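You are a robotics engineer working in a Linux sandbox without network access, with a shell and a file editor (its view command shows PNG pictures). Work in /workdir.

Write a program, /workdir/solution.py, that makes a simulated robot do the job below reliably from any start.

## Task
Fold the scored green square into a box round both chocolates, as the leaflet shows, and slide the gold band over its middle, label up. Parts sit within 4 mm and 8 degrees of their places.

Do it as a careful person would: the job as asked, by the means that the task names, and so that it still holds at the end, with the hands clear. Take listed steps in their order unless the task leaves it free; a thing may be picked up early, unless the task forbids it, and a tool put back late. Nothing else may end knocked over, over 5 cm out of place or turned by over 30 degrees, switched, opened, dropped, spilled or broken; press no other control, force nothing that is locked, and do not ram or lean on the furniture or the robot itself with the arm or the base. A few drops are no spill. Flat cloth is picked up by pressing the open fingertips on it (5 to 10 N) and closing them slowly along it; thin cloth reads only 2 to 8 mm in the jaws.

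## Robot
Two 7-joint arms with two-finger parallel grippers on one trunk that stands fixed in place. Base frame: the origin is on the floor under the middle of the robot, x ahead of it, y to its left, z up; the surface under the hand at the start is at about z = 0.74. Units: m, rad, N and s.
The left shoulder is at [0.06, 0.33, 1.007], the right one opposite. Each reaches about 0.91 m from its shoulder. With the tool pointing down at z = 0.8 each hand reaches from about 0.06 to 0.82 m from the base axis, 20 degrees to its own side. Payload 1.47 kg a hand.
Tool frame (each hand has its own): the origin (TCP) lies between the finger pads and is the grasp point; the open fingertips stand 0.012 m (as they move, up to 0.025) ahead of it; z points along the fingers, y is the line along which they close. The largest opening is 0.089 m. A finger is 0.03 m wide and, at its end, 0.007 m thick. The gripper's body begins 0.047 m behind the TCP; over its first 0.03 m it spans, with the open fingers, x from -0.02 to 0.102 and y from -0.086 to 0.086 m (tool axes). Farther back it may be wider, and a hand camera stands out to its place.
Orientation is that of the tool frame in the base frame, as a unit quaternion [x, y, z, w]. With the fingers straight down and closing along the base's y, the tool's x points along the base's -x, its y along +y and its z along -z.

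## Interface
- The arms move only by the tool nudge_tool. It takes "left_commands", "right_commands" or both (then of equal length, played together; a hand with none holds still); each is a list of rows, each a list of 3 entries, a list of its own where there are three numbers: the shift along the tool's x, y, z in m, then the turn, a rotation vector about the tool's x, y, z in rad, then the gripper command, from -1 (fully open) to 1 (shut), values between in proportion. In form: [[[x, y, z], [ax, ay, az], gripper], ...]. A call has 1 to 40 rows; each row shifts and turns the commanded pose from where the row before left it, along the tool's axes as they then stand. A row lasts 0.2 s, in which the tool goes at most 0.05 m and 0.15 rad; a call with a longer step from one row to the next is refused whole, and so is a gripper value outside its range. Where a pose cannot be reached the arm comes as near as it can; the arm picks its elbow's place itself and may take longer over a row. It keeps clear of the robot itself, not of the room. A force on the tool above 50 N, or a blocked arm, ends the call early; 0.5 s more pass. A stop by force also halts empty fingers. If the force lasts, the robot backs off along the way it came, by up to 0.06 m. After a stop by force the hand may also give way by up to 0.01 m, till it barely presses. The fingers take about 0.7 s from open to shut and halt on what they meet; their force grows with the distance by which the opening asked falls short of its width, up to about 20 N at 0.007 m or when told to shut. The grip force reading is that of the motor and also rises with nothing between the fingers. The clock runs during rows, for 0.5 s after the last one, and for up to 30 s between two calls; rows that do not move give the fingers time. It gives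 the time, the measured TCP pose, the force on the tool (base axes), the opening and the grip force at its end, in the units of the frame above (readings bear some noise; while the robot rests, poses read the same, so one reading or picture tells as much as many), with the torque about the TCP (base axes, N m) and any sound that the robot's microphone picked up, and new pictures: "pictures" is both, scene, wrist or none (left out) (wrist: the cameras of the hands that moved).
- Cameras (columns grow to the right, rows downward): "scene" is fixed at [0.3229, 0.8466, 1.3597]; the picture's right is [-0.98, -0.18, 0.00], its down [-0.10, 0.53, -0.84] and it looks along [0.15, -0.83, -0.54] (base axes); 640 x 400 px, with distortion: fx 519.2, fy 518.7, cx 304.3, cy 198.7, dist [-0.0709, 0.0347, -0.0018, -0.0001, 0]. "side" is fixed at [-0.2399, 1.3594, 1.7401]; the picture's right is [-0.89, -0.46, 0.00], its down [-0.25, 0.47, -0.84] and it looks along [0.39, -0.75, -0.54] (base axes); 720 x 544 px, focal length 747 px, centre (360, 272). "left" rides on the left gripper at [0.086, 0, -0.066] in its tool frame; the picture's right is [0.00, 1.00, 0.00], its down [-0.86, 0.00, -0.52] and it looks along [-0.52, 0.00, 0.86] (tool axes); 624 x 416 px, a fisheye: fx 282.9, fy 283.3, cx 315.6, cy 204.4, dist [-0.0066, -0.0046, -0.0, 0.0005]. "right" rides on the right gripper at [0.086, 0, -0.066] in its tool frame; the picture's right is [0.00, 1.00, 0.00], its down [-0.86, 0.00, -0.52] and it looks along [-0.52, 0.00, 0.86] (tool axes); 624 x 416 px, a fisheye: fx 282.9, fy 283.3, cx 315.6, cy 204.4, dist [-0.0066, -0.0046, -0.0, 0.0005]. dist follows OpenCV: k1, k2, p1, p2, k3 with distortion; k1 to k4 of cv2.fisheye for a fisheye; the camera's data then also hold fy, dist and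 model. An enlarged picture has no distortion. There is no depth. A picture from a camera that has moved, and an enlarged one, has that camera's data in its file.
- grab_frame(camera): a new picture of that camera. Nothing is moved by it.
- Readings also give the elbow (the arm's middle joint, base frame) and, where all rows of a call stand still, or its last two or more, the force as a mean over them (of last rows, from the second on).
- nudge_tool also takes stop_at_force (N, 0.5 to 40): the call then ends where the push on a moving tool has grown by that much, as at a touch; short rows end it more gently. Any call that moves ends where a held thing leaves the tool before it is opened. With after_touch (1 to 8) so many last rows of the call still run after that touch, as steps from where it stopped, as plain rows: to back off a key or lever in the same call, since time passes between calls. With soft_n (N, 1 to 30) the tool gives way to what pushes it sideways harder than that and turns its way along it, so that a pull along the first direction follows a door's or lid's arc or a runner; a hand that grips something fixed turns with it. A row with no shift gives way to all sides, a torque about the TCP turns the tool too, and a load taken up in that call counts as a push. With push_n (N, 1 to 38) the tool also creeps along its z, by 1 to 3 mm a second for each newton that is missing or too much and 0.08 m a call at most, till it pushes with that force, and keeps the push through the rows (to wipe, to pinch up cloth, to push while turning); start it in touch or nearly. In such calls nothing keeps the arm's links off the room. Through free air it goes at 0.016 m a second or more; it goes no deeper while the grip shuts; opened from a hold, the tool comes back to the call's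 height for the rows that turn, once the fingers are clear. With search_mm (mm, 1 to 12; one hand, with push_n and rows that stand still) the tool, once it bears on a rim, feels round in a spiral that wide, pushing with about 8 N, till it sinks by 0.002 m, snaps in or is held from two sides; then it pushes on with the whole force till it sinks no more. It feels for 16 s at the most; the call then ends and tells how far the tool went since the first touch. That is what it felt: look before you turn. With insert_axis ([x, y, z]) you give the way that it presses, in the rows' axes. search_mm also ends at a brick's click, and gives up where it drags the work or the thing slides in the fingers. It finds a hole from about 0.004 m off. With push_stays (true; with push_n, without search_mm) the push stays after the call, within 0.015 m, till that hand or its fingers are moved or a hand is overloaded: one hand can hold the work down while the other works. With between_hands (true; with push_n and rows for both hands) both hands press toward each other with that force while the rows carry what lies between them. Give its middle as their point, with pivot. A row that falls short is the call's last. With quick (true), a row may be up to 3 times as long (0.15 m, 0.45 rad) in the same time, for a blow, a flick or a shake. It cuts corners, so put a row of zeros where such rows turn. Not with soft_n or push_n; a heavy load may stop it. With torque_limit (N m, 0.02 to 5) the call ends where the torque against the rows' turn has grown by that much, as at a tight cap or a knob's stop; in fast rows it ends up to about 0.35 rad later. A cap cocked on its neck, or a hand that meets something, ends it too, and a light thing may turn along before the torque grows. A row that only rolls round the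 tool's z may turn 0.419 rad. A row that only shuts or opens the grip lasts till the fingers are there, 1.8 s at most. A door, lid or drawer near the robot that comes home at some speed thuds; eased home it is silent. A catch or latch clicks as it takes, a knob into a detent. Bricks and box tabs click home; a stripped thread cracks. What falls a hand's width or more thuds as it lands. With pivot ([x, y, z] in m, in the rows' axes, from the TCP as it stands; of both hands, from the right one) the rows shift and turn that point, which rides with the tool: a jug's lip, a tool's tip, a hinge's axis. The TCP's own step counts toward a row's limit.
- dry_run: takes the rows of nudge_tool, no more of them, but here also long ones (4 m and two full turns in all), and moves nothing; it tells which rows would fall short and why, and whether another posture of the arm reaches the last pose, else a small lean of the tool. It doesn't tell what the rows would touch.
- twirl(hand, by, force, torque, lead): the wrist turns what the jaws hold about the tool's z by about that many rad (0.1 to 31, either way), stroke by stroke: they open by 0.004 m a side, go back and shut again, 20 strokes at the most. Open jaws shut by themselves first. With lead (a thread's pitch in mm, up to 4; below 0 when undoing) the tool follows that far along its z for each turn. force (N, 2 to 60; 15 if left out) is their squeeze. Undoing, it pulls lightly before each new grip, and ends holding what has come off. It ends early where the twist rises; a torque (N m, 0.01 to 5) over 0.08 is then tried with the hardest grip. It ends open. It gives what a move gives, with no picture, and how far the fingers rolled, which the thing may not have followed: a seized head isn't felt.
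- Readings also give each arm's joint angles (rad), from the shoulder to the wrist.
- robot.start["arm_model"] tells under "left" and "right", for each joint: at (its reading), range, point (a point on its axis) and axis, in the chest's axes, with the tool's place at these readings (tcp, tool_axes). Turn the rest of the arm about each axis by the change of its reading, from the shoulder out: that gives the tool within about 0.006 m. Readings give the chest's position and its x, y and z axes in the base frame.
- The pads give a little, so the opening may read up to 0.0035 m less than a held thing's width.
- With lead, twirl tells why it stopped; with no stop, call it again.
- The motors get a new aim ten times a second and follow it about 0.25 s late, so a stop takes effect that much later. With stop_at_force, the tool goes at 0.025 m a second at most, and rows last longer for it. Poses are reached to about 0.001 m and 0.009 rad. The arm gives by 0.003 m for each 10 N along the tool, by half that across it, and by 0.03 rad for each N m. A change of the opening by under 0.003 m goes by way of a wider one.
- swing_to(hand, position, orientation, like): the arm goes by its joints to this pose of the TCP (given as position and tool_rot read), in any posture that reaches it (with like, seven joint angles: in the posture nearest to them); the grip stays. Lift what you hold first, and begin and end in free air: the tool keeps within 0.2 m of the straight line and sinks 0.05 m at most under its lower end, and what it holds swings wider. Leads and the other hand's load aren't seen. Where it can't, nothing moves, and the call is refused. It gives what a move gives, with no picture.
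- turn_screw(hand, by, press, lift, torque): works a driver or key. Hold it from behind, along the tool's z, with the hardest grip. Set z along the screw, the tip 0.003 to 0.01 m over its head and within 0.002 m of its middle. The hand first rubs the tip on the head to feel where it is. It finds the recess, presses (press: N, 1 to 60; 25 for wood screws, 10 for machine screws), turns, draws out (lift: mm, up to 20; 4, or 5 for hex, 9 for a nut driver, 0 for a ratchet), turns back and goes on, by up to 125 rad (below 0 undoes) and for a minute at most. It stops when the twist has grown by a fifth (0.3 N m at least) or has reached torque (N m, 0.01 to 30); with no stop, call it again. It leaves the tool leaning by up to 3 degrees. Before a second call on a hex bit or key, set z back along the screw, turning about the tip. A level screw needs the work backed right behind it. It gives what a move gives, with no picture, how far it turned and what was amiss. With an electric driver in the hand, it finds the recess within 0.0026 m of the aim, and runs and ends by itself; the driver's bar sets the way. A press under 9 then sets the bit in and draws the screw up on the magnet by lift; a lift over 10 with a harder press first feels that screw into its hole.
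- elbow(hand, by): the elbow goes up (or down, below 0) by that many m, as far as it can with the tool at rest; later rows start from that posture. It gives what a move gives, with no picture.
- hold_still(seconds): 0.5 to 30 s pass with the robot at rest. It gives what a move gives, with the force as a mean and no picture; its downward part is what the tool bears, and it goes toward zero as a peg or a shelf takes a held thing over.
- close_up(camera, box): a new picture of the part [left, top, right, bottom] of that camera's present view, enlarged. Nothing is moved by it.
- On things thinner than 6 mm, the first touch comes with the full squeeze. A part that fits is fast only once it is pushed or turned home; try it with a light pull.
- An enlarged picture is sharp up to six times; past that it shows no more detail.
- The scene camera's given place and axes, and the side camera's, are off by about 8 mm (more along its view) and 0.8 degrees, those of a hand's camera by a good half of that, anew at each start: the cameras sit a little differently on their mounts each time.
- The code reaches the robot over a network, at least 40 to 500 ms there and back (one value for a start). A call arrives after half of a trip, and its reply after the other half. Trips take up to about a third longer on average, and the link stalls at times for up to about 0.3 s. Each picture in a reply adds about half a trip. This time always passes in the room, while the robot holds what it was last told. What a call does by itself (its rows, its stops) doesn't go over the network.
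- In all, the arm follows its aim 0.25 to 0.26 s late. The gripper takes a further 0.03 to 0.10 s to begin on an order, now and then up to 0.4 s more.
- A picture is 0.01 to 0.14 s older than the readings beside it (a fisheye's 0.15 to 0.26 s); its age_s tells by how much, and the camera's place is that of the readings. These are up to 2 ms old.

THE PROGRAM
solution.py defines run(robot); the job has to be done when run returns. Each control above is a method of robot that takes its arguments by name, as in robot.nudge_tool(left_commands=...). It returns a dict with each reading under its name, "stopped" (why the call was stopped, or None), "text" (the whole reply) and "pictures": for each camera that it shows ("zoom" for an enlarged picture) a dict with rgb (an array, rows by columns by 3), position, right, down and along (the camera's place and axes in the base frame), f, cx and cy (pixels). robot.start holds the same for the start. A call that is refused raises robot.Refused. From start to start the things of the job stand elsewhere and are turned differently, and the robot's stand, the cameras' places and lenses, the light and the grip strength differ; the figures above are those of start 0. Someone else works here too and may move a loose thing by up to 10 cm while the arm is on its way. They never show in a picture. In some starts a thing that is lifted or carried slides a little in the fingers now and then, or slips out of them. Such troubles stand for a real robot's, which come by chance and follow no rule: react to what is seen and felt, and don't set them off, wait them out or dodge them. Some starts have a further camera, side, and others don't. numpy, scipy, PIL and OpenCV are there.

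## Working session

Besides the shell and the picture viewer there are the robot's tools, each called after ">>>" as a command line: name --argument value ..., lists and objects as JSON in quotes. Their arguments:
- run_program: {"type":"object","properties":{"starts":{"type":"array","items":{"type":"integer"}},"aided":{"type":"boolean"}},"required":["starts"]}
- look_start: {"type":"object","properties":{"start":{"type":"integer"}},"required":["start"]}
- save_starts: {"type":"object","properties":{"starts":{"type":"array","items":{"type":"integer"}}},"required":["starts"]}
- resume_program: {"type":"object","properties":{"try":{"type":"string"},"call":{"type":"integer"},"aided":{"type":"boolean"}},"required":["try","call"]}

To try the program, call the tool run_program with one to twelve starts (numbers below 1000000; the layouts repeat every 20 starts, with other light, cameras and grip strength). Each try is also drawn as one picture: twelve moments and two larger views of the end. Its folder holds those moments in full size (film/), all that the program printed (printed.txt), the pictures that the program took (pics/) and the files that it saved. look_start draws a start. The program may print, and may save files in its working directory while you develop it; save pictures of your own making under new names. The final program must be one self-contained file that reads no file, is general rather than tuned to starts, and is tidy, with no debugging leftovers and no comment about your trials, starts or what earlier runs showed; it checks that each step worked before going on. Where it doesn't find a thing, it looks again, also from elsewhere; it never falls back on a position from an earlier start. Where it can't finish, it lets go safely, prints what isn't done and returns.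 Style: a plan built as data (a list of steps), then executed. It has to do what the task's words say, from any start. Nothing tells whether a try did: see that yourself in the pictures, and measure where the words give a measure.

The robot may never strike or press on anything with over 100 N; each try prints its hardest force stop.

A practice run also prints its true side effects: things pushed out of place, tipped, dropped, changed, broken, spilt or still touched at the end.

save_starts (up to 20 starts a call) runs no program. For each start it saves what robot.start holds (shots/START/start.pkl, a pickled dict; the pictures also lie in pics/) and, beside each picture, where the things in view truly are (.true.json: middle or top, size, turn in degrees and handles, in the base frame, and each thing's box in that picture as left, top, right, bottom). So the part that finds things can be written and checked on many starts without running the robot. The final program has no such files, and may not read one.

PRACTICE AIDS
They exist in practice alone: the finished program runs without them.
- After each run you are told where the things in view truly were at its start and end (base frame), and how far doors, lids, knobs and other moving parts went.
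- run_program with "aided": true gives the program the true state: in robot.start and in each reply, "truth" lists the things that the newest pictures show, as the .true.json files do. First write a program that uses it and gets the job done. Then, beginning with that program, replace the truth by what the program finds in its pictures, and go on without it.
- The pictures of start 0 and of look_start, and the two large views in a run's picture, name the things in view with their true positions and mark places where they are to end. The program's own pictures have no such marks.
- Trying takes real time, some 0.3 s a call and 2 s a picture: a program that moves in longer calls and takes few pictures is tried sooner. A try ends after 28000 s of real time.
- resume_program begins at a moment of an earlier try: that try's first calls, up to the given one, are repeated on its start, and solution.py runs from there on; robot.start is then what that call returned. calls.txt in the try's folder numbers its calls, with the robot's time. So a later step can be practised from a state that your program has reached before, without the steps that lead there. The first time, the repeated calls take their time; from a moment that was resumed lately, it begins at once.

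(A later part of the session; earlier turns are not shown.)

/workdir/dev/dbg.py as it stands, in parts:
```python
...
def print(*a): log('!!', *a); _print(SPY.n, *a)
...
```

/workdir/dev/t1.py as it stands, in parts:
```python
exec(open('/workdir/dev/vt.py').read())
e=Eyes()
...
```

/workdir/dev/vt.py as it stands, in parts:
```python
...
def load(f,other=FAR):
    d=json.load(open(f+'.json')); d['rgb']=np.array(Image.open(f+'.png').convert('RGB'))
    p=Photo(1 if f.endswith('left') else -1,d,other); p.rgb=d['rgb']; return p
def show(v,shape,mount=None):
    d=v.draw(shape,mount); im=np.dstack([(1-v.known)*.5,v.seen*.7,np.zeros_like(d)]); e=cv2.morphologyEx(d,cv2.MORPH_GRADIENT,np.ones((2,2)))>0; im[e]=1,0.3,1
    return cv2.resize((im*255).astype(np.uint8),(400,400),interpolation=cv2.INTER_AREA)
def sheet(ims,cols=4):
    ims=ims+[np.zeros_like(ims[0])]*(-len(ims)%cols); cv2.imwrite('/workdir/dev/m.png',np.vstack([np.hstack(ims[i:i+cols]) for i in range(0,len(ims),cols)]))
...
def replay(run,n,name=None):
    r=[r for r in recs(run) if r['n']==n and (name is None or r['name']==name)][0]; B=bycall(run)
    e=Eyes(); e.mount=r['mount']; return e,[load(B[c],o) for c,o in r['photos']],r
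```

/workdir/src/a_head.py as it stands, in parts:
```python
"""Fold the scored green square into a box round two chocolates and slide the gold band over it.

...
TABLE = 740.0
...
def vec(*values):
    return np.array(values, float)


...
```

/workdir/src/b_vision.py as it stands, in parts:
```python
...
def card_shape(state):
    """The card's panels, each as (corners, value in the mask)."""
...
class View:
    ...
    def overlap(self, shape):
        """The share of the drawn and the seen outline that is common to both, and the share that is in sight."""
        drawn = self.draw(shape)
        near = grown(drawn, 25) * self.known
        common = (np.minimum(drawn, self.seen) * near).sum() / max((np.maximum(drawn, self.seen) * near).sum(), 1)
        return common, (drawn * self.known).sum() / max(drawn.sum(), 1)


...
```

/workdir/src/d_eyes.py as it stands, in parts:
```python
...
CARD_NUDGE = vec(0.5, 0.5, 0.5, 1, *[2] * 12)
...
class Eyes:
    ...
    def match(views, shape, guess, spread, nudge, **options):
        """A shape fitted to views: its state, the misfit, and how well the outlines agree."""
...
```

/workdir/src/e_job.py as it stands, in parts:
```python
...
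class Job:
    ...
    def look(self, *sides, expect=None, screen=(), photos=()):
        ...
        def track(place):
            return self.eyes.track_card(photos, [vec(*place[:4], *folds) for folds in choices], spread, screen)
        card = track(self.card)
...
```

```bash
cd /workdir; cat src/b_vision.py
```

```text
# ---------------------------------------------------------------- shapes
# The card's state is its place, its yaw, its height and twelve hinge angles. "End" panels are the
# short ones, on its +x or -x side; "side" panels are the long ones, on its +y or -y side.

HINGES = ([('tab', s, k) for s in SIDES for k in SIDES]
          + [(name, s) for name in ('end wall', 'end point', 'side wall', 'side point') for s in SIDES])
INDEX = {hinge: 4 + i for i, hinge in enumerate(HINGES)}
FLAT = [{'tab': 22, 'end wall': 9, 'side wall': 9}.get(hinge[0], 16) for hinge in HINGES]


def mirrored(half):
    return np.array(half + [(along, -across) for along, across in half[::-1]], float)


BASE = mirrored([(-45, 32), (45, 32)])
TAB = np.array([(0, 1.5), (21, 2.5), (21.8, 7.8), (6.8, 22.8), (0, 24)])
PANELS = {'end': (45, mirrored([(0, 30.5), (26, 30.5)]), mirrored([(0, 29), (10.5, 23.2), (28.6, 5), (30.6, 0)])),
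          'side': (32, mirrored([(0, 45), (27.5, 45)]), mirrored([(0, 43.2), (10.6, 34.5), (40, 5), (42, 0)]))}
CIRCLE = np.array([heading(angle) for angle in range(0, 360, 15)])
CHOCOLATE = np.vstack([CIRCLE * radius + UP * z for radius, z in ((19, -9), (19.7, -7), (19.7, 7), (19, 9))])
BAND_SIZE, LABEL_RADIUS = vec(26, 72, 34.5), 17


def card_shape(state):
    """The card's panels, each as (corners, value in the mask)."""
    frame = Frame(*state[:3])
    floor = frame(0, 0, 0.8 + state[3])
    panels = [floor + BASE @ frame.axes[:2]]
    for kind, (reach, wall, point) in PANELS.items():
        for s in SIDES:
            out, across = (frame.x * s, frame.y) if kind == 'end' else (frame.y * s, frame.x)
            fold = state[INDEX[kind + ' wall', s]]
            both = fold + state[INDEX[kind + ' point', s]]
            foot, rise = floor + out * reach, out * cos(fold) + UP * sin(fold)
            panels.append(foot + wall @ [rise, across])
            panels.append(foot + rise * wall[1, 0] + point @ [out * cos(both) + UP * sin(both), across])
            for k in SIDES if kind == 'end' else ():
                tab = state[INDEX['tab', s, k]]
                flap = across * k * cos(tab) + (UP * cos(fold) - out * sin(fold)) * sin(tab)
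                panels.append(foot + across * k * 30.4 + TAB @ [flap, rise])
    return [(panel, 255) for panel in panels]


def chocolate_shape(state):
    """A chocolate with its middle at the state's x, y, z."""
    return [(state[:3] + CHOCOLATE, 255)]


def band_turn(state):
    return Rot.from_euler('ZYX', state[3:6], degrees=True)


def band_shape(state):
    """The band at x, y, z, yaw, pitch, roll; its hole runs along its x, and its label is not gold."""
    ring = [(1, 1), (-1, 1), (-1, -1), (1, -1)]
    faces = [np.array([(-1, *a), (1, *a), (1, *b), (-1, *b)]) * BAND_SIZE / 2 for a, b in zip(ring, ring[1:] + ring[:1])]
    label = CIRCLE * LABEL_RADIUS + UP * BAND_SIZE[2] / 2
    axes = band_turn(state).as_matrix().T
    return [(state[:3] + face @ axes, 255) for face in faces] + [(state[:3] + label @ axes, 0)]


# ---------------------------------------------------------------- pictures

def finger_reach(width):
    """How far the fingertips stand ahead of the TCP at this opening."""
    return -29.7 + np.sqrt(55 ** 2 - (width / 2 - 9) ** 2)


def hand_boxes(width):
    """Boxes round a hand, in its own axes: body, camera, knuckles and fingers."""
    tip, half = finger_reach(width), width / 2
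    return np.array([[(-45, -58, -350), (45, 58, -44)], [(40, -26, -130), (115, 26, -60)],
                     [(-18, -half - 45, -65), (18, half + 45, tip - 45)],
                     [(-17, half - 1, tip - 45), (17, half + 13, tip + 1)],
                     [(-17, -half - 13, tip - 45), (17, 1 - half, tip + 1)]])


def grown(image, size):
    return cv2.dilate(image, np.ones((size, size), np.uint8))


def cover(excess, total, pure):
    """How much of each pixel has a colour, from that colour's excess over grey."""
    core = (excess > pure * total + 0.015).astype(np.uint8)
    full = grown(excess * core, 5)
    return np.maximum(core, np.clip(excess / np.maximum(full, 1e-3), 0, 1) * (full > 0)).astype(np.float32)


def with_glints(gold, light):
    """The gold together with its highlights, which are too bright to have a colour."""
    core = (gold > 0.5).astype(np.uint8)
    bright = light > max(0.88 * light.max(), 1.08)
    between = cv2.morphologyEx(core, cv2.MORPH_CLOSE, cv2.getStructuringElement(cv2.MORPH_ELLIPSE, (31, 31))) > 0
    _, patches = cv2.connectedComponents(((core > 0) | (bright & between)).astype(np.uint8))
    foil = np.zeros_like(core)
    for patch in np.unique(patches[bright & between]):
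        outlines, _ = cv2.findContours((patches == patch).astype(np.uint8), cv2.RETR_EXTERNAL, cv2.CHAIN_APPROX_SIMPLE)
        cv2.fillPoly(foil, outlines, 1)
    return np.maximum(gold, cv2.erode(foil, np.ones((3, 3), np.uint8)) | (bright & between)).astype(np.float32)


class Photo:
    """A hand camera's picture, sorted by colour. The mount's error is an argument wherever it matters."""

    def __init__(self, side, picture, other_hand):
        self.side, self.other_hand = side, other_hand
        self.position = np.array(picture['position']) * 1000
        self.axes = np.array([picture['right'], picture['down'], picture['along']])
        self.focal, self.middle = vec(picture['f'], picture['fy']), vec(picture['cx'], picture['cy'])
        self.dist = picture['dist']
        rgb = cv2.GaussianBlur(np.asarray(picture['rgb'], np.float32), (0, 0), 0.6)
        pixels = rgb[:300:3, 100:-100:3].reshape(-1, 3)
        greyish = pixels[(np.ptp(pixels, axis=1) < 0.25 * pixels.max(1)) & (pixels.min(1) > 45)]
        grey = np.median(greyish, axis=0) if len(greyish) > 50 else vec(150, 150, 150)
        red, green, blue = np.moveaxis(rgb / grey.astype(np.float32), 2, 0)
        gold = cover(red - blue, red + blue, 0.24)
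        foil = with_glints(gold * (red > 0.3), red)
        glow = grown((foil > 0.5).astype(np.uint8), 45)
        self.masks = {'green': cover(green - red, green + red, 0.22 - 0.15 * glow), 'gold': gold, 'foil': foil}
        dark = (red + green + blue < 1.05) & (np.maximum(gold, self.masks['green']) < 0.5)
        self.hidden = grown(dark.astype(np.float32), 3)
        self.hidden[int(0.86 * len(rgb)):] = 1

    def pose(self, mount):
        """The camera's place and its axes, as rows."""
        return self.position + mount[:3] @ self.axes, turn(mount[3:], 1).as_matrix().T @ self.axes

    def pixels(self, rays):
        """Where rays, in the camera's axes, meet the fisheye picture."""
        radius = np.maximum(np.hypot(rays[..., 0], rays[..., 1]), 1e-9)
        angle = np.arctan2(radius, rays[..., 2])
        angle = angle * np.polyval([*self.dist[::-1], 1], angle ** 2)
        return (rays[..., :2] * (angle / radius)[..., None] * self.focal + self.middle).astype(np.float32)

    def sample(self, image, pixels, outside=0.0):
        return cv2.remap(image, pixels, None, cv2.INTER_LINEAR, borderValue=outside)

    def blocked(self, rays, pixels, mount):
        """Where a hand, or the picture's edge, keeps the camera from seeing."""
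        place, axes = self.pose(mount)
        other_place, other_tool, other_width = self.other_hand
        start = other_tool.inv().apply(place - other_place)
        along = rays[2::4, 2::4] @ axes @ other_tool.as_matrix() + 1e-9
        hit = np.zeros(along.shape[:2], np.float32)
        for box in hand_boxes(other_width):
            low, high = (box[0] - start) / along, (box[1] - start) / along
            hit[np.minimum(low, high).max(-1).clip(0) < np.maximum(low, high).min(-1)] = 1
        return np.maximum(self.sample(self.hidden, pixels, 1.0), cv2.resize(hit, rays.shape[1::-1]))


class View:
    """The part of a photo that shows a given ball, as a pinhole picture of one colour."""

    def __init__(self, photo, mount, colour, middle, radius, screen=(), grain=0.5):
        self.photo, self.mount = photo, mount
        place, axes = photo.pose(mount)
        along = axes @ (middle - place)
        distance = np.linalg.norm(along)
        right = np.cross([0, 1, 0], along)
        self.aim = np.array([right, np.cross(along, right), along])
        self.aim /= np.linalg.norm(self.aim, axis=1)[:, None]
        self.focal, self.size = distance / grain, int(radius / grain / 8) * 16
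        steps = (np.arange(self.size) - self.size / 2) / self.focal
        rays = np.dstack([*np.meshgrid(steps, steps), np.ones((self.size,) * 2)]) @ self.aim
        pixels = photo.pixels(rays)
        self.seen = photo.sample(photo.masks[colour], pixels)
        in_front = self.draw([(corners, 255) for corners, _ in screen])
        if colour == 'green':
            in_front = np.maximum(in_front, photo.sample(np.maximum(photo.masks['gold'], photo.masks['foil']), pixels))
        self.known = 1 - np.maximum(photo.blocked(rays, pixels, mount), grown(in_front, 5))

    def draw(self, shape, mount=None):
        place, axes = self.photo.pose(self.mount if mount is None else mount)
        axes = (self.aim @ axes).T
        image = np.zeros((self.size, self.size), np.uint8)
        for corners, value in shape:
            rays = (corners - place) @ axes
            flat = rays[:, :2] / np.maximum(rays[:, 2:], 5) * self.focal + self.size / 2
            cv2.fillConvexPoly(image, cv2.convexHull(np.rint(flat * 16).astype(np.int32)), value, shift=4)
        return image.astype(np.float32) / 255

    def mismatch(self, shape, coarse, mount=None):
        difference = (self.draw(shape, mount) - self.seen) * self.known
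        small = cv2.resize(difference, None, fx=1 / coarse, fy=1 / coarse, interpolation=cv2.INTER_AREA)
        return cv2.GaussianBlur(small, (0, 0), 1.0).ravel() * np.sqrt(0.1 * coarse ** 3)

    def overlap(self, shape):
        """The share of the drawn and the seen outline that is common to both, and the share that is in sight."""
        drawn = self.draw(shape)
        near = grown(drawn, 25) * self.known
        common = (np.minimum(drawn, self.seen) * near).sum() / max((np.maximum(drawn, self.seen) * near).sum(), 1)
        return common, (drawn * self.known).sum() / max(drawn.sum(), 1)


def fit(mismatch, guess, spread, nudge, levels=(8, 4, 2), start=None):
    """Least squares from coarse to fine; values stay about their spread from the guess, and fixed at spread 0."""
    free = np.flatnonzero(spread)
    state = np.array(guess if start is None else start, float)

    def residual(values, coarse):
        return np.concatenate([mismatch(values, coarse), (values - guess)[free] / spread[free]])

    for coarse in levels:
        now = residual(state, coarse)
        for _ in range(6):
            steps = np.eye(len(state))[free] * nudge * coarse / 2
            slopes = np.array([residual(state + step, coarse) - residual(state - step, coarse) for step in steps]) / 2
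            move = np.linalg.solve(slopes @ slopes.T, -slopes @ now)
            for share in (1.5, 1, 0.4):
                then = residual(state + share * move @ steps, coarse)
                if then @ then < now @ now:
                    state, now = state + share * move @ steps, then
                    break
            else:
                break
            if np.abs(move).max() < 0.3:
                break
    return state, now @ now
```

```bash
cd /workdir; cat > /tmp/a.py <<'E'
exec(open('/workdir/dev/vt.py').read())
run='036_start26'
e,ph,r=replay(run,488,'track_card')
guesses,spread,screen=r['args']
print(guesses, r['T']['scored green square']['centre'], r['T']['scored green square']['yaw'])
views=e.views(ph,'green',vec(*guesses[0][:2],TABLE+15),125,screen)
st,mis,ag=e.match(views,card_shape,guesses[0],[8,8,6,0,*spread],CARD_NUDGE)
print(st,mis,ag,[v.overlap(card_shape(st)) for v in views])
ims=[show(v,card_shape(st)) for v in views]+[cv2.resize(p.rgb[:,104:520,::-1],(400,400)) for p in ph]
sheet(ims)
E
python3 /tmp/a.py
```

```text
[array([418.8, 308.6, 104.5,   1. ,  90. ,  90. ,  90. ,  90. ,  95. ,  95. ,  83. ,  83. ,  91.5,  91.5,  85. ,  85. ])] [0.42, 0.308, 0.744] 107.0
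[420.2 308.2 105.8   1.   90.   90.   90.   90.   91.5  91.1  83.   83.   90.   90.8  84.9  85. ] 509.01178174512154 0.86529875 [(np.float32(0.8806311), np.float32(0.49736172)), (np.float32(0.8467269), np.float32(0.41060388))]
```

View /workdir/dev/m.png

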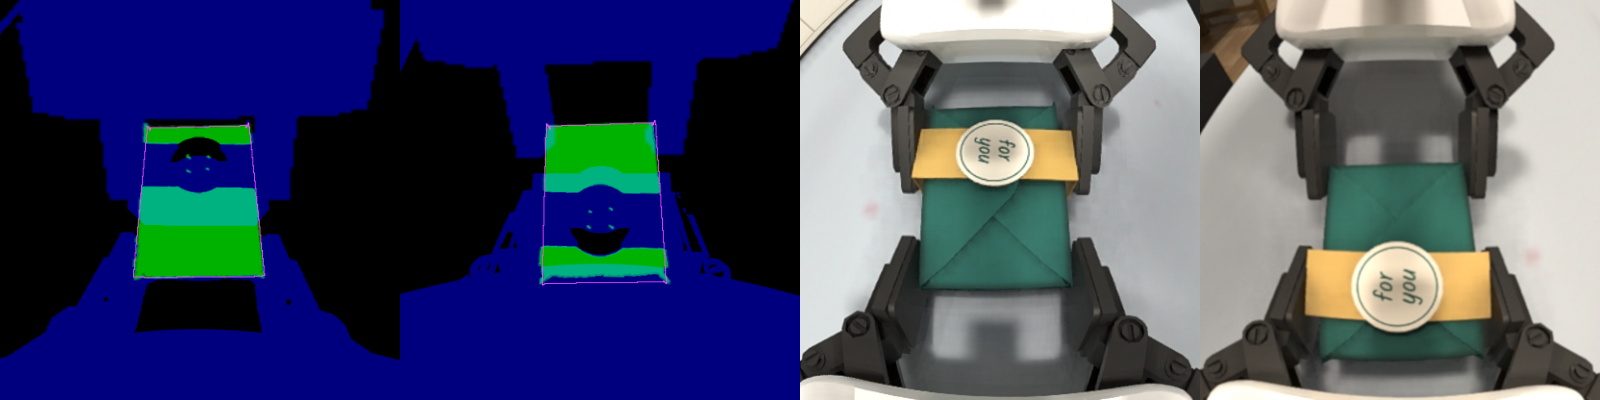

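```bash
cd /workdir; for r in 036_start21 036_start23 035_start19 035_start14; do echo $r; grep -E "    slide|band on box|!!" runs/$r/log.txt | cut -c1-130; done; grep -B1 -A12 "band" shots/0/pics/000_scene.true.json | head -40
```

```text
036_start21
    slide [  27.7 -115.2   -4. ] [ 0.5 -0.9  2.1] left [408.  357.2 774.4] [-0.8  1.6 -0.3] 64.69999999999999
    slide [  26.  -110.2   -4.6] [ 0.8 -5.3  2.1] left [408.1 359.2 774.8] [-1.7  5.   0.1] 64.69999999999999
    slide [  26.6 -108.7   -4.5] [ 0.4 -8.3  1.6] left [408.4 362.4 774.7] [-0.2  8.4 -1.4] 64.69999999999999
    slide [ 23.6 -91.3  -4.2] [-0.2  0.8  2.2] left [408.  356.7 774.3] [ 0.1  0.  -2.1] 64.69999999999999
    slide [ 23.2 -85.3  -4.5] [0.5 0.  3.1] left [407.9 356.7 774.5] [ 0.5  0.6 -0.6] 64.69999999999999
    slide [ 20.4 -74.8  -4.4] [-0.2 -0.1  2.4] left [407.9 356.8 774.5] [-0.6  0.6 -1.5] 64.69999999999999
    slide [ 16.6 -65.5  -4.3] [ 0.3 -0.2  0.8] left [407.8 356.7 774.4] [-0.2 -0.3 -0.7] 64.69999999999999
    band on box [ 1.5 -0.7 17.1]
    band on box [-0.1 -0.2 17. ]
    band on box [-1.7  0.3 17. ]
    band on box [-0.7 -0.  16.7]
    band on box [-0.9  0.2 16.7]
!! The box is folded round both chocolates, with the band on its middle.
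036_start23
    slide [  28.4 -115.    -5.2] [ 0.9 -2.4  2.5] left [403.8 356.6 774.1] [-0.1  0.9 -1.5] 64.9
    slide [  26.8 -108.8   -5.5] [ 1.3 -4.3  4. ] left [403.9 358.  774.3] [-0.5  3.5 -2.2] 64.9
    slide [  26.8 -106.9   -5.5] [ 2.1 -8.2  5.2] left [404.  360.4 774.3] [-0.5  6.5 -0.8] 64.9
    slide [ 24.2 -97.1  -5.7] [ 1.6 -4.2  3.7] left [403.8 359.4 774.3] [-1.3  6.4 -0.3] 64.9
    slide [ 25.2 -96.3  -6.6] [  1.4 -11.    5. ] left [404.7 362.6 774.9] [-0.9  9.6 -2.4] 64.9
    slide [ 24.9 -92.   -7.3] [  2.4 -15.9   5.1] left [404.6 365.5 775.1] [-1.8 14.1 -1.6] 64.9
    slide [ 23.4 -84.2  -9.1] [  1.6 -16.3   3.6] left [404.6 366.  775.1] [-2.8 15.4 -1.3] 64.9
    band on box [12.4 -2.  18.5]
    band on box [-0.7  0.4 19.5]
    band on box [-3.4  0.9 18.3]
    band on box [-3.5  1.2 17.9]
    band on box [ 0.6  0.2 18. ]
    band on box [ 0.9  0.  18.1]
    band on box [ 1.6  0.1 17.2]
    band on box [ 1.7  0.1 16.7]
!! The box is folded round both chocolates, with the band on its middle.
035_start19
    slide [  31.2 -114.8   -5.9] [-0.3 -1.2  3.4] left [404.3 352.6 774.5] [ 0.  -0.4 -0.5] 64.69999999999999
    slide [  29.6 -107.7   -6.6] [ 0.1 -4.3  4.1] left [404.2 353.8 774.9] [ 0.3  2.3 -0.9] 64.69999999999999
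    slide [  29.7 -105.8   -6.6] [ 1.  -7.7  5.1] left [404.2 356.4 774.9] [-0.6  5.9 -1.9] 64.69999999999999
    slide [  30.5 -102.    -6.7] [ 1.4 -9.4  5.9] left [403.7 357.  774.8] [-1.8  7.3 -1.1] 64.69999999999999
    slide [ 23.  -83.1  -7.6] [-0.3 -0.9  1.3] left [404.3 352.3 774.7] [ 0.8  0.6 -0.2] 64.69999999999999
    slide [ 21.5 -73.4  -7.5] [ 0.8  0.1 -0.5] left [404.1 352.4 774.7] [-0.3  0.5  0. ] 64.69999999999999
    slide [ 18.6 -64.1  -7.7] [-1.  -0.9 -0.4] left [404.2 352.6 774.9] [ 0.3  1.3 -0.9] 64.69999999999999
    band on box [ 5.9 -0.1 18.3]
    band on box [ 0.9 -0.4 18.4]
    band on box [-0.4 -0.4 18.3]
    band on box [ 0.1 -0.4 17.1]
    band on box [-0.1 -0.6 17.4]
!! The box is folded round both chocolates, with the band on its middle.
035_start14
!! slide the band on: the band is no longer where it was seen, label up
    slide [  25.2 -117.1   -5.2] [ 0.3 -1.5  1.2] left [405.8 363.7 774.7] [-0.4 -0.1 -1.2] 64.69999999999999
    slide [  23.  -110.3   -5. ] [ 1.4 -4.   0.7] left [405.7 365.4 774.5] [-1.5  3.5 -1. ] 64.69999999999999
    slide [  23.  -108.2   -5.2] [ 0.2 -7.5  1.4] left [406.4 368.1 774.7] [-0.8  6.4 -0.2] 64.69999999999999
    slide [  25.  -107.1   -5.3] [  0.6 -11.7   5.1] left [406.4 371.2 774.6] [-0.9  9.8 -2.1] 64.69999999999999
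    slide [ 19.2 -84.7  -5. ] [ 0.  -1.6  1.8] left [406.  363.5 774.3] [ 0.2  0.6 -1. ] 64.69999999999999
    slide [ 16.7 -75.6  -5.1] [-0.8 -0.9  1.6] left [406.1 363.6 774.4] [-0.1  1.1 -0.9] 64.69999999999999
    slide [ 14.6 -65.9  -5.1] [ 0.4 -0.4  0.6] left [406.1 363.6 774.4] [ 1.   0.2 -1.6] 64.69999999999999
    band on box [ 2.3  0.  17.2]
    band on box [ 0.   0.5 17.5]
    band on box [-1.7 -0.4 17.1]
    band on box [-1.8 -0.5 17. ]
    band on box [-1.5 -0.6 17. ]
!! The box is folded round both chocolates, with the band on its middle.
{"time_s": 0.0, "things": [{"name": "scored green square", "centre": [0.494, 0.251, 0.741], "size": [0.09, 0.064, 0.001], "yaw": 82.0, "tilt": 0, "foot_top_z": [0.74, 0.741], "box": [238, 287, 294, 333]}, {"name": "gold paper band", "centre": [0.381, -0.065, 0.764], "size": [0.034, 0.072, 0.036], "yaw": 91.0, "tilt": 0, "foot_top_z": [0.746, 0.782], "box": [337, 189, 373, 213]}, {"name": "round chocolate", "centre": [0.375, -0.165, 0.749], "size": [0.04, 0.04, 0.018], "yaw": 154.0, "tilt": 0, "foot_top_z": [0.74, 0.758], "box": [352, 176, 370, 191]}, {"name": "round chocolate", "centre": [0.309, 0.045, 0.749], "size": [0.04, 0.04, 0.018], "yaw": 43.0, "tilt": 0, "foot_top_z": [0.74, 0.758], "box": [375, 233, 397, 252]}, {"name": "scored green square right point", "centre": [0.505, 0.331, 0.749], "handles": [[0.506, 0.34, 0.754]], "moves": "turns", "axis": [0.99, -0.14, 0.0], "pivot": [0.503, 0.321, 0.745], "now": 16.0, "shut_open": [90.0, 0.0], "box": [232, 333, 268, 346]}, {"name": "scored green square right front tab", "centre": [0.54, 0.3, 0.746], "handles": [[0.543, 0.293, 0.746]], "moves": "turns", "axis": [-0.14, -0.98, -0.16], "pivot": [0.532, 0.304, 0.743], "now": 22.0, "shut_open": [90.0, 0.0], "box": [225, 318, 238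, 333]}, {"name": "swap trimmings board", "centre": [0.463, -0.039, 0.743], "size": [0.17, 0.19, 0.006], "yaw": -90.0, "tilt": 0, "foot_top_z": [0.74, 0.746], "box": [260, 186, 362, 242]}, {"name": "scored green square front point", "centre": [0.566, 0.241, 0.751], "handles": [[0.582, 0.239, 0.759]], "moves": "turns", "axis": [-0.14, -0.99, 0.0], "pivot": [0.552, 0.243, 0.745], "now": 16.0, "shut_open": [86.0, 0.0], "box": [212, 282, 244, 316]}, {"name": "scored green square right wall", "centre": [0.502, 0.308, 0.743], "moves": "turns", "axis": [0.99, -0.14, 0.0], "pivot": [0.5, 0.295, 0.741], "now": 8.9, "shut_open": [90.0, 0.0], "box": [231, 323, 275, 343]}, {"name": "scored green square front wall", "centre": [0.539, 0.245, 0.743], "moves": "turns", "axis": [-0.14, -0.99, 0.0], "pivot": [0.525, 0.246, 0.741], "now": 9.0, "shut_open": [90.0, 0.0], "box": [221, 281, 259, 323]}, {"name": "scored green square right back tab", "centre": [0.463, 0.311, 0.746], "handles": [[0.458, 0.306, 0.746]], "moves": "turns", "axis": [0.14, 0.98, 0.16], "pivot": [0.472, 0.312, 0.743], "now": 22.0, "shut_open": [90.0, 0.0], "box": [269, 332, 286, 342]}, {"name": "scored green square back wall", "centre": [0.449, 0.257, 0.743], "moves": "turns", "axis": [0.14, 0.99, 0.0], "pivot": [0.462, 0.255, 0.741], "now": 9.0, "shut_open": [90.0, 0.0], "box": [275, 295, 309, 334]}, {"name": "scored green square back point", "centre": [0.422, 0.261, 0.751], "handles": [[0.405, 0.263, 0.759]], "moves": "turns", "axis": [0.14, 0.99, 0.0], "pivot": [0.435, 0.259, 0.745], "now": 16.0, "shut_open": [90.0, 0.0], "box": [292, 296, 324, 334]}, {"name": "scored green square left front tab", "centre": [0.524, 0.191, 0.746], "handles": [[0.53, 0.196, 0.746]], "moves": "turns", "axis": [-0.14, -0.98, 0.16], "pivot":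 [0.516, 0.189, 0.743], "now": 22.0, "shut_open": [90.0, 0.0], "box": [250, 275, 265, 286]}, {"name": "scored green square left wall", "centre": [0.486, 0.193, 0.743], "moves": "turns", "axis": [-0.99, 0.14, 0.0], "pivot": [0.488, 0.206, 0.741], "now": 8.9, "shut_open": [90.0, 0.0], "box": [260, 276, 298, 295]}, {"name": "scored green square left back tab", "centre": [0.448, 0.201, 0.746], "handles": [[0.445, 0.209, 0.746]], "moves": "turns", "axis": [0.14, 0.98, -0.16], "pivot": [0.456, 0.198, 0.743], "now": 22.0, "shut_open": [90.0, 0.0], "box": [294, 283, 306, 294]}]}
```

```bash
cd /workdir; cat dev/layouts.py; cat > /tmp/a.py <<'E'
import pickle,json,numpy as np
np.set_printoptions(precision=3,suppress=True,linewidth=170)
st=pickle.load(open('/workdir/shots/0/start.pkl','rb'))
for h in ('left','right'):
    m=st['arm_model'][h]
    for k in m: print(h,k,np.array(m[k]).round(3).tolist())
for S in range(20):
    T=[]
    for c in ('scene','left','right','side'):
        try: T+=json.load(open(f'/workdir/shots/{S}/pics/000_{c}.true.json'))['things']
        except Exception: pass
    D={}
    for t in T:
        if t['name'] in('scored green square','gold paper band','round chocolate'): D[(t['name'][:5],*np.round(np.array(t['centre'][:2])*1000).astype(int).tolist())]=t['yaw']
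    print(S,sorted((k[0][0],k[1],k[2],int(v)) for k,v in D.items())[::-1])
E
python3 /tmp/a.py
```

```text
import json,glob,numpy as np,cv2
def things(s):
    out={}
    for f in sorted(glob.glob(f'shots/{s}/pics/*.true.json')):
        for t in json.load(open(f))['things']:
            k=t['name']
            if 'choc' in k: k+=str(t['centre'])
            out[k]=t
    return out
if __name__=='__main__':
    tiles=[]
    for s in range(20):
        T=things(s); im=np.full((300,480,3),255,np.uint8); S=500
        def px(x,y): return (int((0.52-y)*S),int((0.8-x)*S))
        for v in np.arange(-.4,.51,.1): cv2.line(im,px(.2,v),px(.8,v),(225,225,225) if abs(v)>.01 else (150,150,150))
        for v in np.arange(.2,.81,.1): cv2.line(im,px(v,-.44),px(v,.52),(225,225,225) if abs(v-.4)>.01 else (150,150,150))
        def poly(t,P,col):
            a=np.radians(t['yaw']);R=np.array([[np.cos(a),-np.sin(a)],[np.sin(a),np.cos(a)]])
            cv2.polylines(im,[np.array([px(*(R@p+t['centre'][:2])) for p in np.array(P)])],True,col,2)
        for k,t in T.items():
            if 'size' not in t: continue
            a,b=t['size'][0]/2,t['size'][1]/2
            if 'choc' in k: cv2.circle(im,px(*t['centre'][:2]),10,(0,100,200),2)
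            else: poly(t,[(a,b),(-a,b),(-a,-b),(a,-b)],(0,160,0) if 'green' in k else (0,200,230) if 'band' in k else (90,90,90))
            if 'green' in k: poly(t,[(.1,0),(0,.1),(-.1,0),(0,-.1)],(0,160,0))
        cv2.putText(im,str(s),(5,20),0,.7,(0,0,0),2); cv2.rectangle(im,(0,0),(479,299),(0,0,0)); tiles.append(im)
    cv2.imwrite('dev/m.png',np.vstack([np.hstack(tiles[i:i+4]) for i in range(0,20,4)]))
left at [-1.428, 0.427, 1.702, 1.936, -0.441, 1.293, -2.726]
left range [[-3.054, 3.054], [-2.025, 2.059], [-3.054, 3.054], [-0.052, 3.159], [-3.054, 3.054], [-1.658, 3.107], [-3.054, 3.054]]
left point [[0.06, 0.33, 0.0], [0.06, 0.33, 0.0], [0.077, 0.45, 0.267], [0.128, 0.436, 0.27], [0.46, 0.326, 0.243], [0.46, 0.326, 0.243], [0.53, 0.295, 0.146]]
left axis [[0.0, 0.0, -1.0], [-0.99, 0.143, 0.0], [-0.059, -0.41, -0.91], [0.258, 0.875, -0.41], [-0.88, 0.388, 0.274], [0.404, 0.915, 0.0], [-0.0, -0.0, 1.0]]Traceback (most recent call last):
  File "/tmp/a.py", line 6, in <module>
    for k in m: print(h,k,np.array(m[k]).round(3).tolist())
                          ~~~~~~~~~~~~~~~~~~~~^^^
numpy._core._exceptions._UFuncOutputCastingError: Cannot cast ufunc 'multiply' output from dtype('float64') to dtype('bool') with casting rule 'same_kind'
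```

```bash
cd /workdir; sed -i 's/for k in m: print(h,k,np.array(m\[k\]).round(3).tolist())/print(h,m["tcp"],m["point"][5],list(m))/' /tmp/a.py; python3 /tmp/a.py; python3 dev/layouts.py
```

```text
left [0.5298, 0.2954, -0.0038] [0.4602, 0.326, 0.243] ['at', 'range', 'point', 'axis', 'slides', 'tcp', 'tool_axes']
right [0.4545, -0.0872, -0.0089] [0.3897, -0.1269, 0.2379] ['at', 'range', 'point', 'axis', 'slides', 'tcp', 'tool_axes']
0 [('s', 494, 251, 82), ('r', 375, -165, 154), ('r', 309, 45, 43), ('g', 381, -65, 91)]
1 [('s', 492, 241, -19), ('r', 560, 46, 96), ('r', 441, -102, 80), ('g', 380, -11, 38)]
2 [('s', 348, 141, 67), ('r', 557, -145, 67), ('r', 389, -142, -124), ('g', 340, -15, -33)]
3 [('s', 459, 186, 7), ('r', 460, 31, -74), ('r', 448, -154, 171), ('g', 377, 7, 5)]
4 [('s', 310, 282, 45), ('r', 505, -127, 39), ('r', 346, 169, -161), ('g', 389, 70, -9)]
5 [('s', 312, 187, -146), ('r', 517, -143, -176), ('r', 506, 5, 64), ('g', 328, -185, 168)]
6 [('s', 468, 176, -175), ('r', 588, -118, -153), ('r', 355, -19, 0), ('g', 353, -163, 150)]
7 [('s', 474, 137, -160), ('r', 594, -102, 154), ('r', 482, -188, -28), ('g', 367, 48, 23)]
8 [('s', 493, 220, -122), ('r', 596, 371, 99), ('r', 445, 52, 18), ('g', 605, 116, -39)]
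9 [('s', 418, 191, 173), ('r', 640, -218, -166), ('r', 608, -99, -47), ('g', 534, 31, 35)]
10 [('s', 433, 111, -177), ('r', 535, -50, 43), ('r', 439, -81, 15), ('g', 516, -155, 131)]
11 [('s', 445, 76, -134), ('r', 650, -193, -162), ('r', 470, -103, -80), ('g', 377, -285, -92)]
12 [('s', 469, 272, 178), ('r', 509, 139, -58), ('r', 397, -116, -151), ('g', 385, 52, 134)]
13 [('s', 463, 179, 149), ('r', 315, -39, -152), ('r', 277, 148, 179), ('g', 353, -153, -105)]
14 [('s', 368, 345, 88), ('r', 475, 206, -50), ('r', 407, 200, -81), ('g', 520, 29, -110)]
15 [('s', 519, 90, 100), ('r', 611, -74, 80), ('r', 422, -119, 102), ('g', 389, -268, -34)]
16 [('s', 475, 127, -151), ('r', 537, -163, -140), ('r', 368, 45, -170), ('g', 256, 77, 168)]
17 [('s', 362, 199, 77), ('r', 464, -87, -8), ('r', 337, -197, 91), ('g', 472, -246, 6)]
18 [('s', 400, 193, 87), ('r', 492, -108, 76), ('r', 322, 27, -36), ('g', 293, -147, 123)]
19 [('s', 411, 171, 172), ('r', 530, -181, -172), ('r', 366, -128, 109), ('g', 558, 170, -38)]
```

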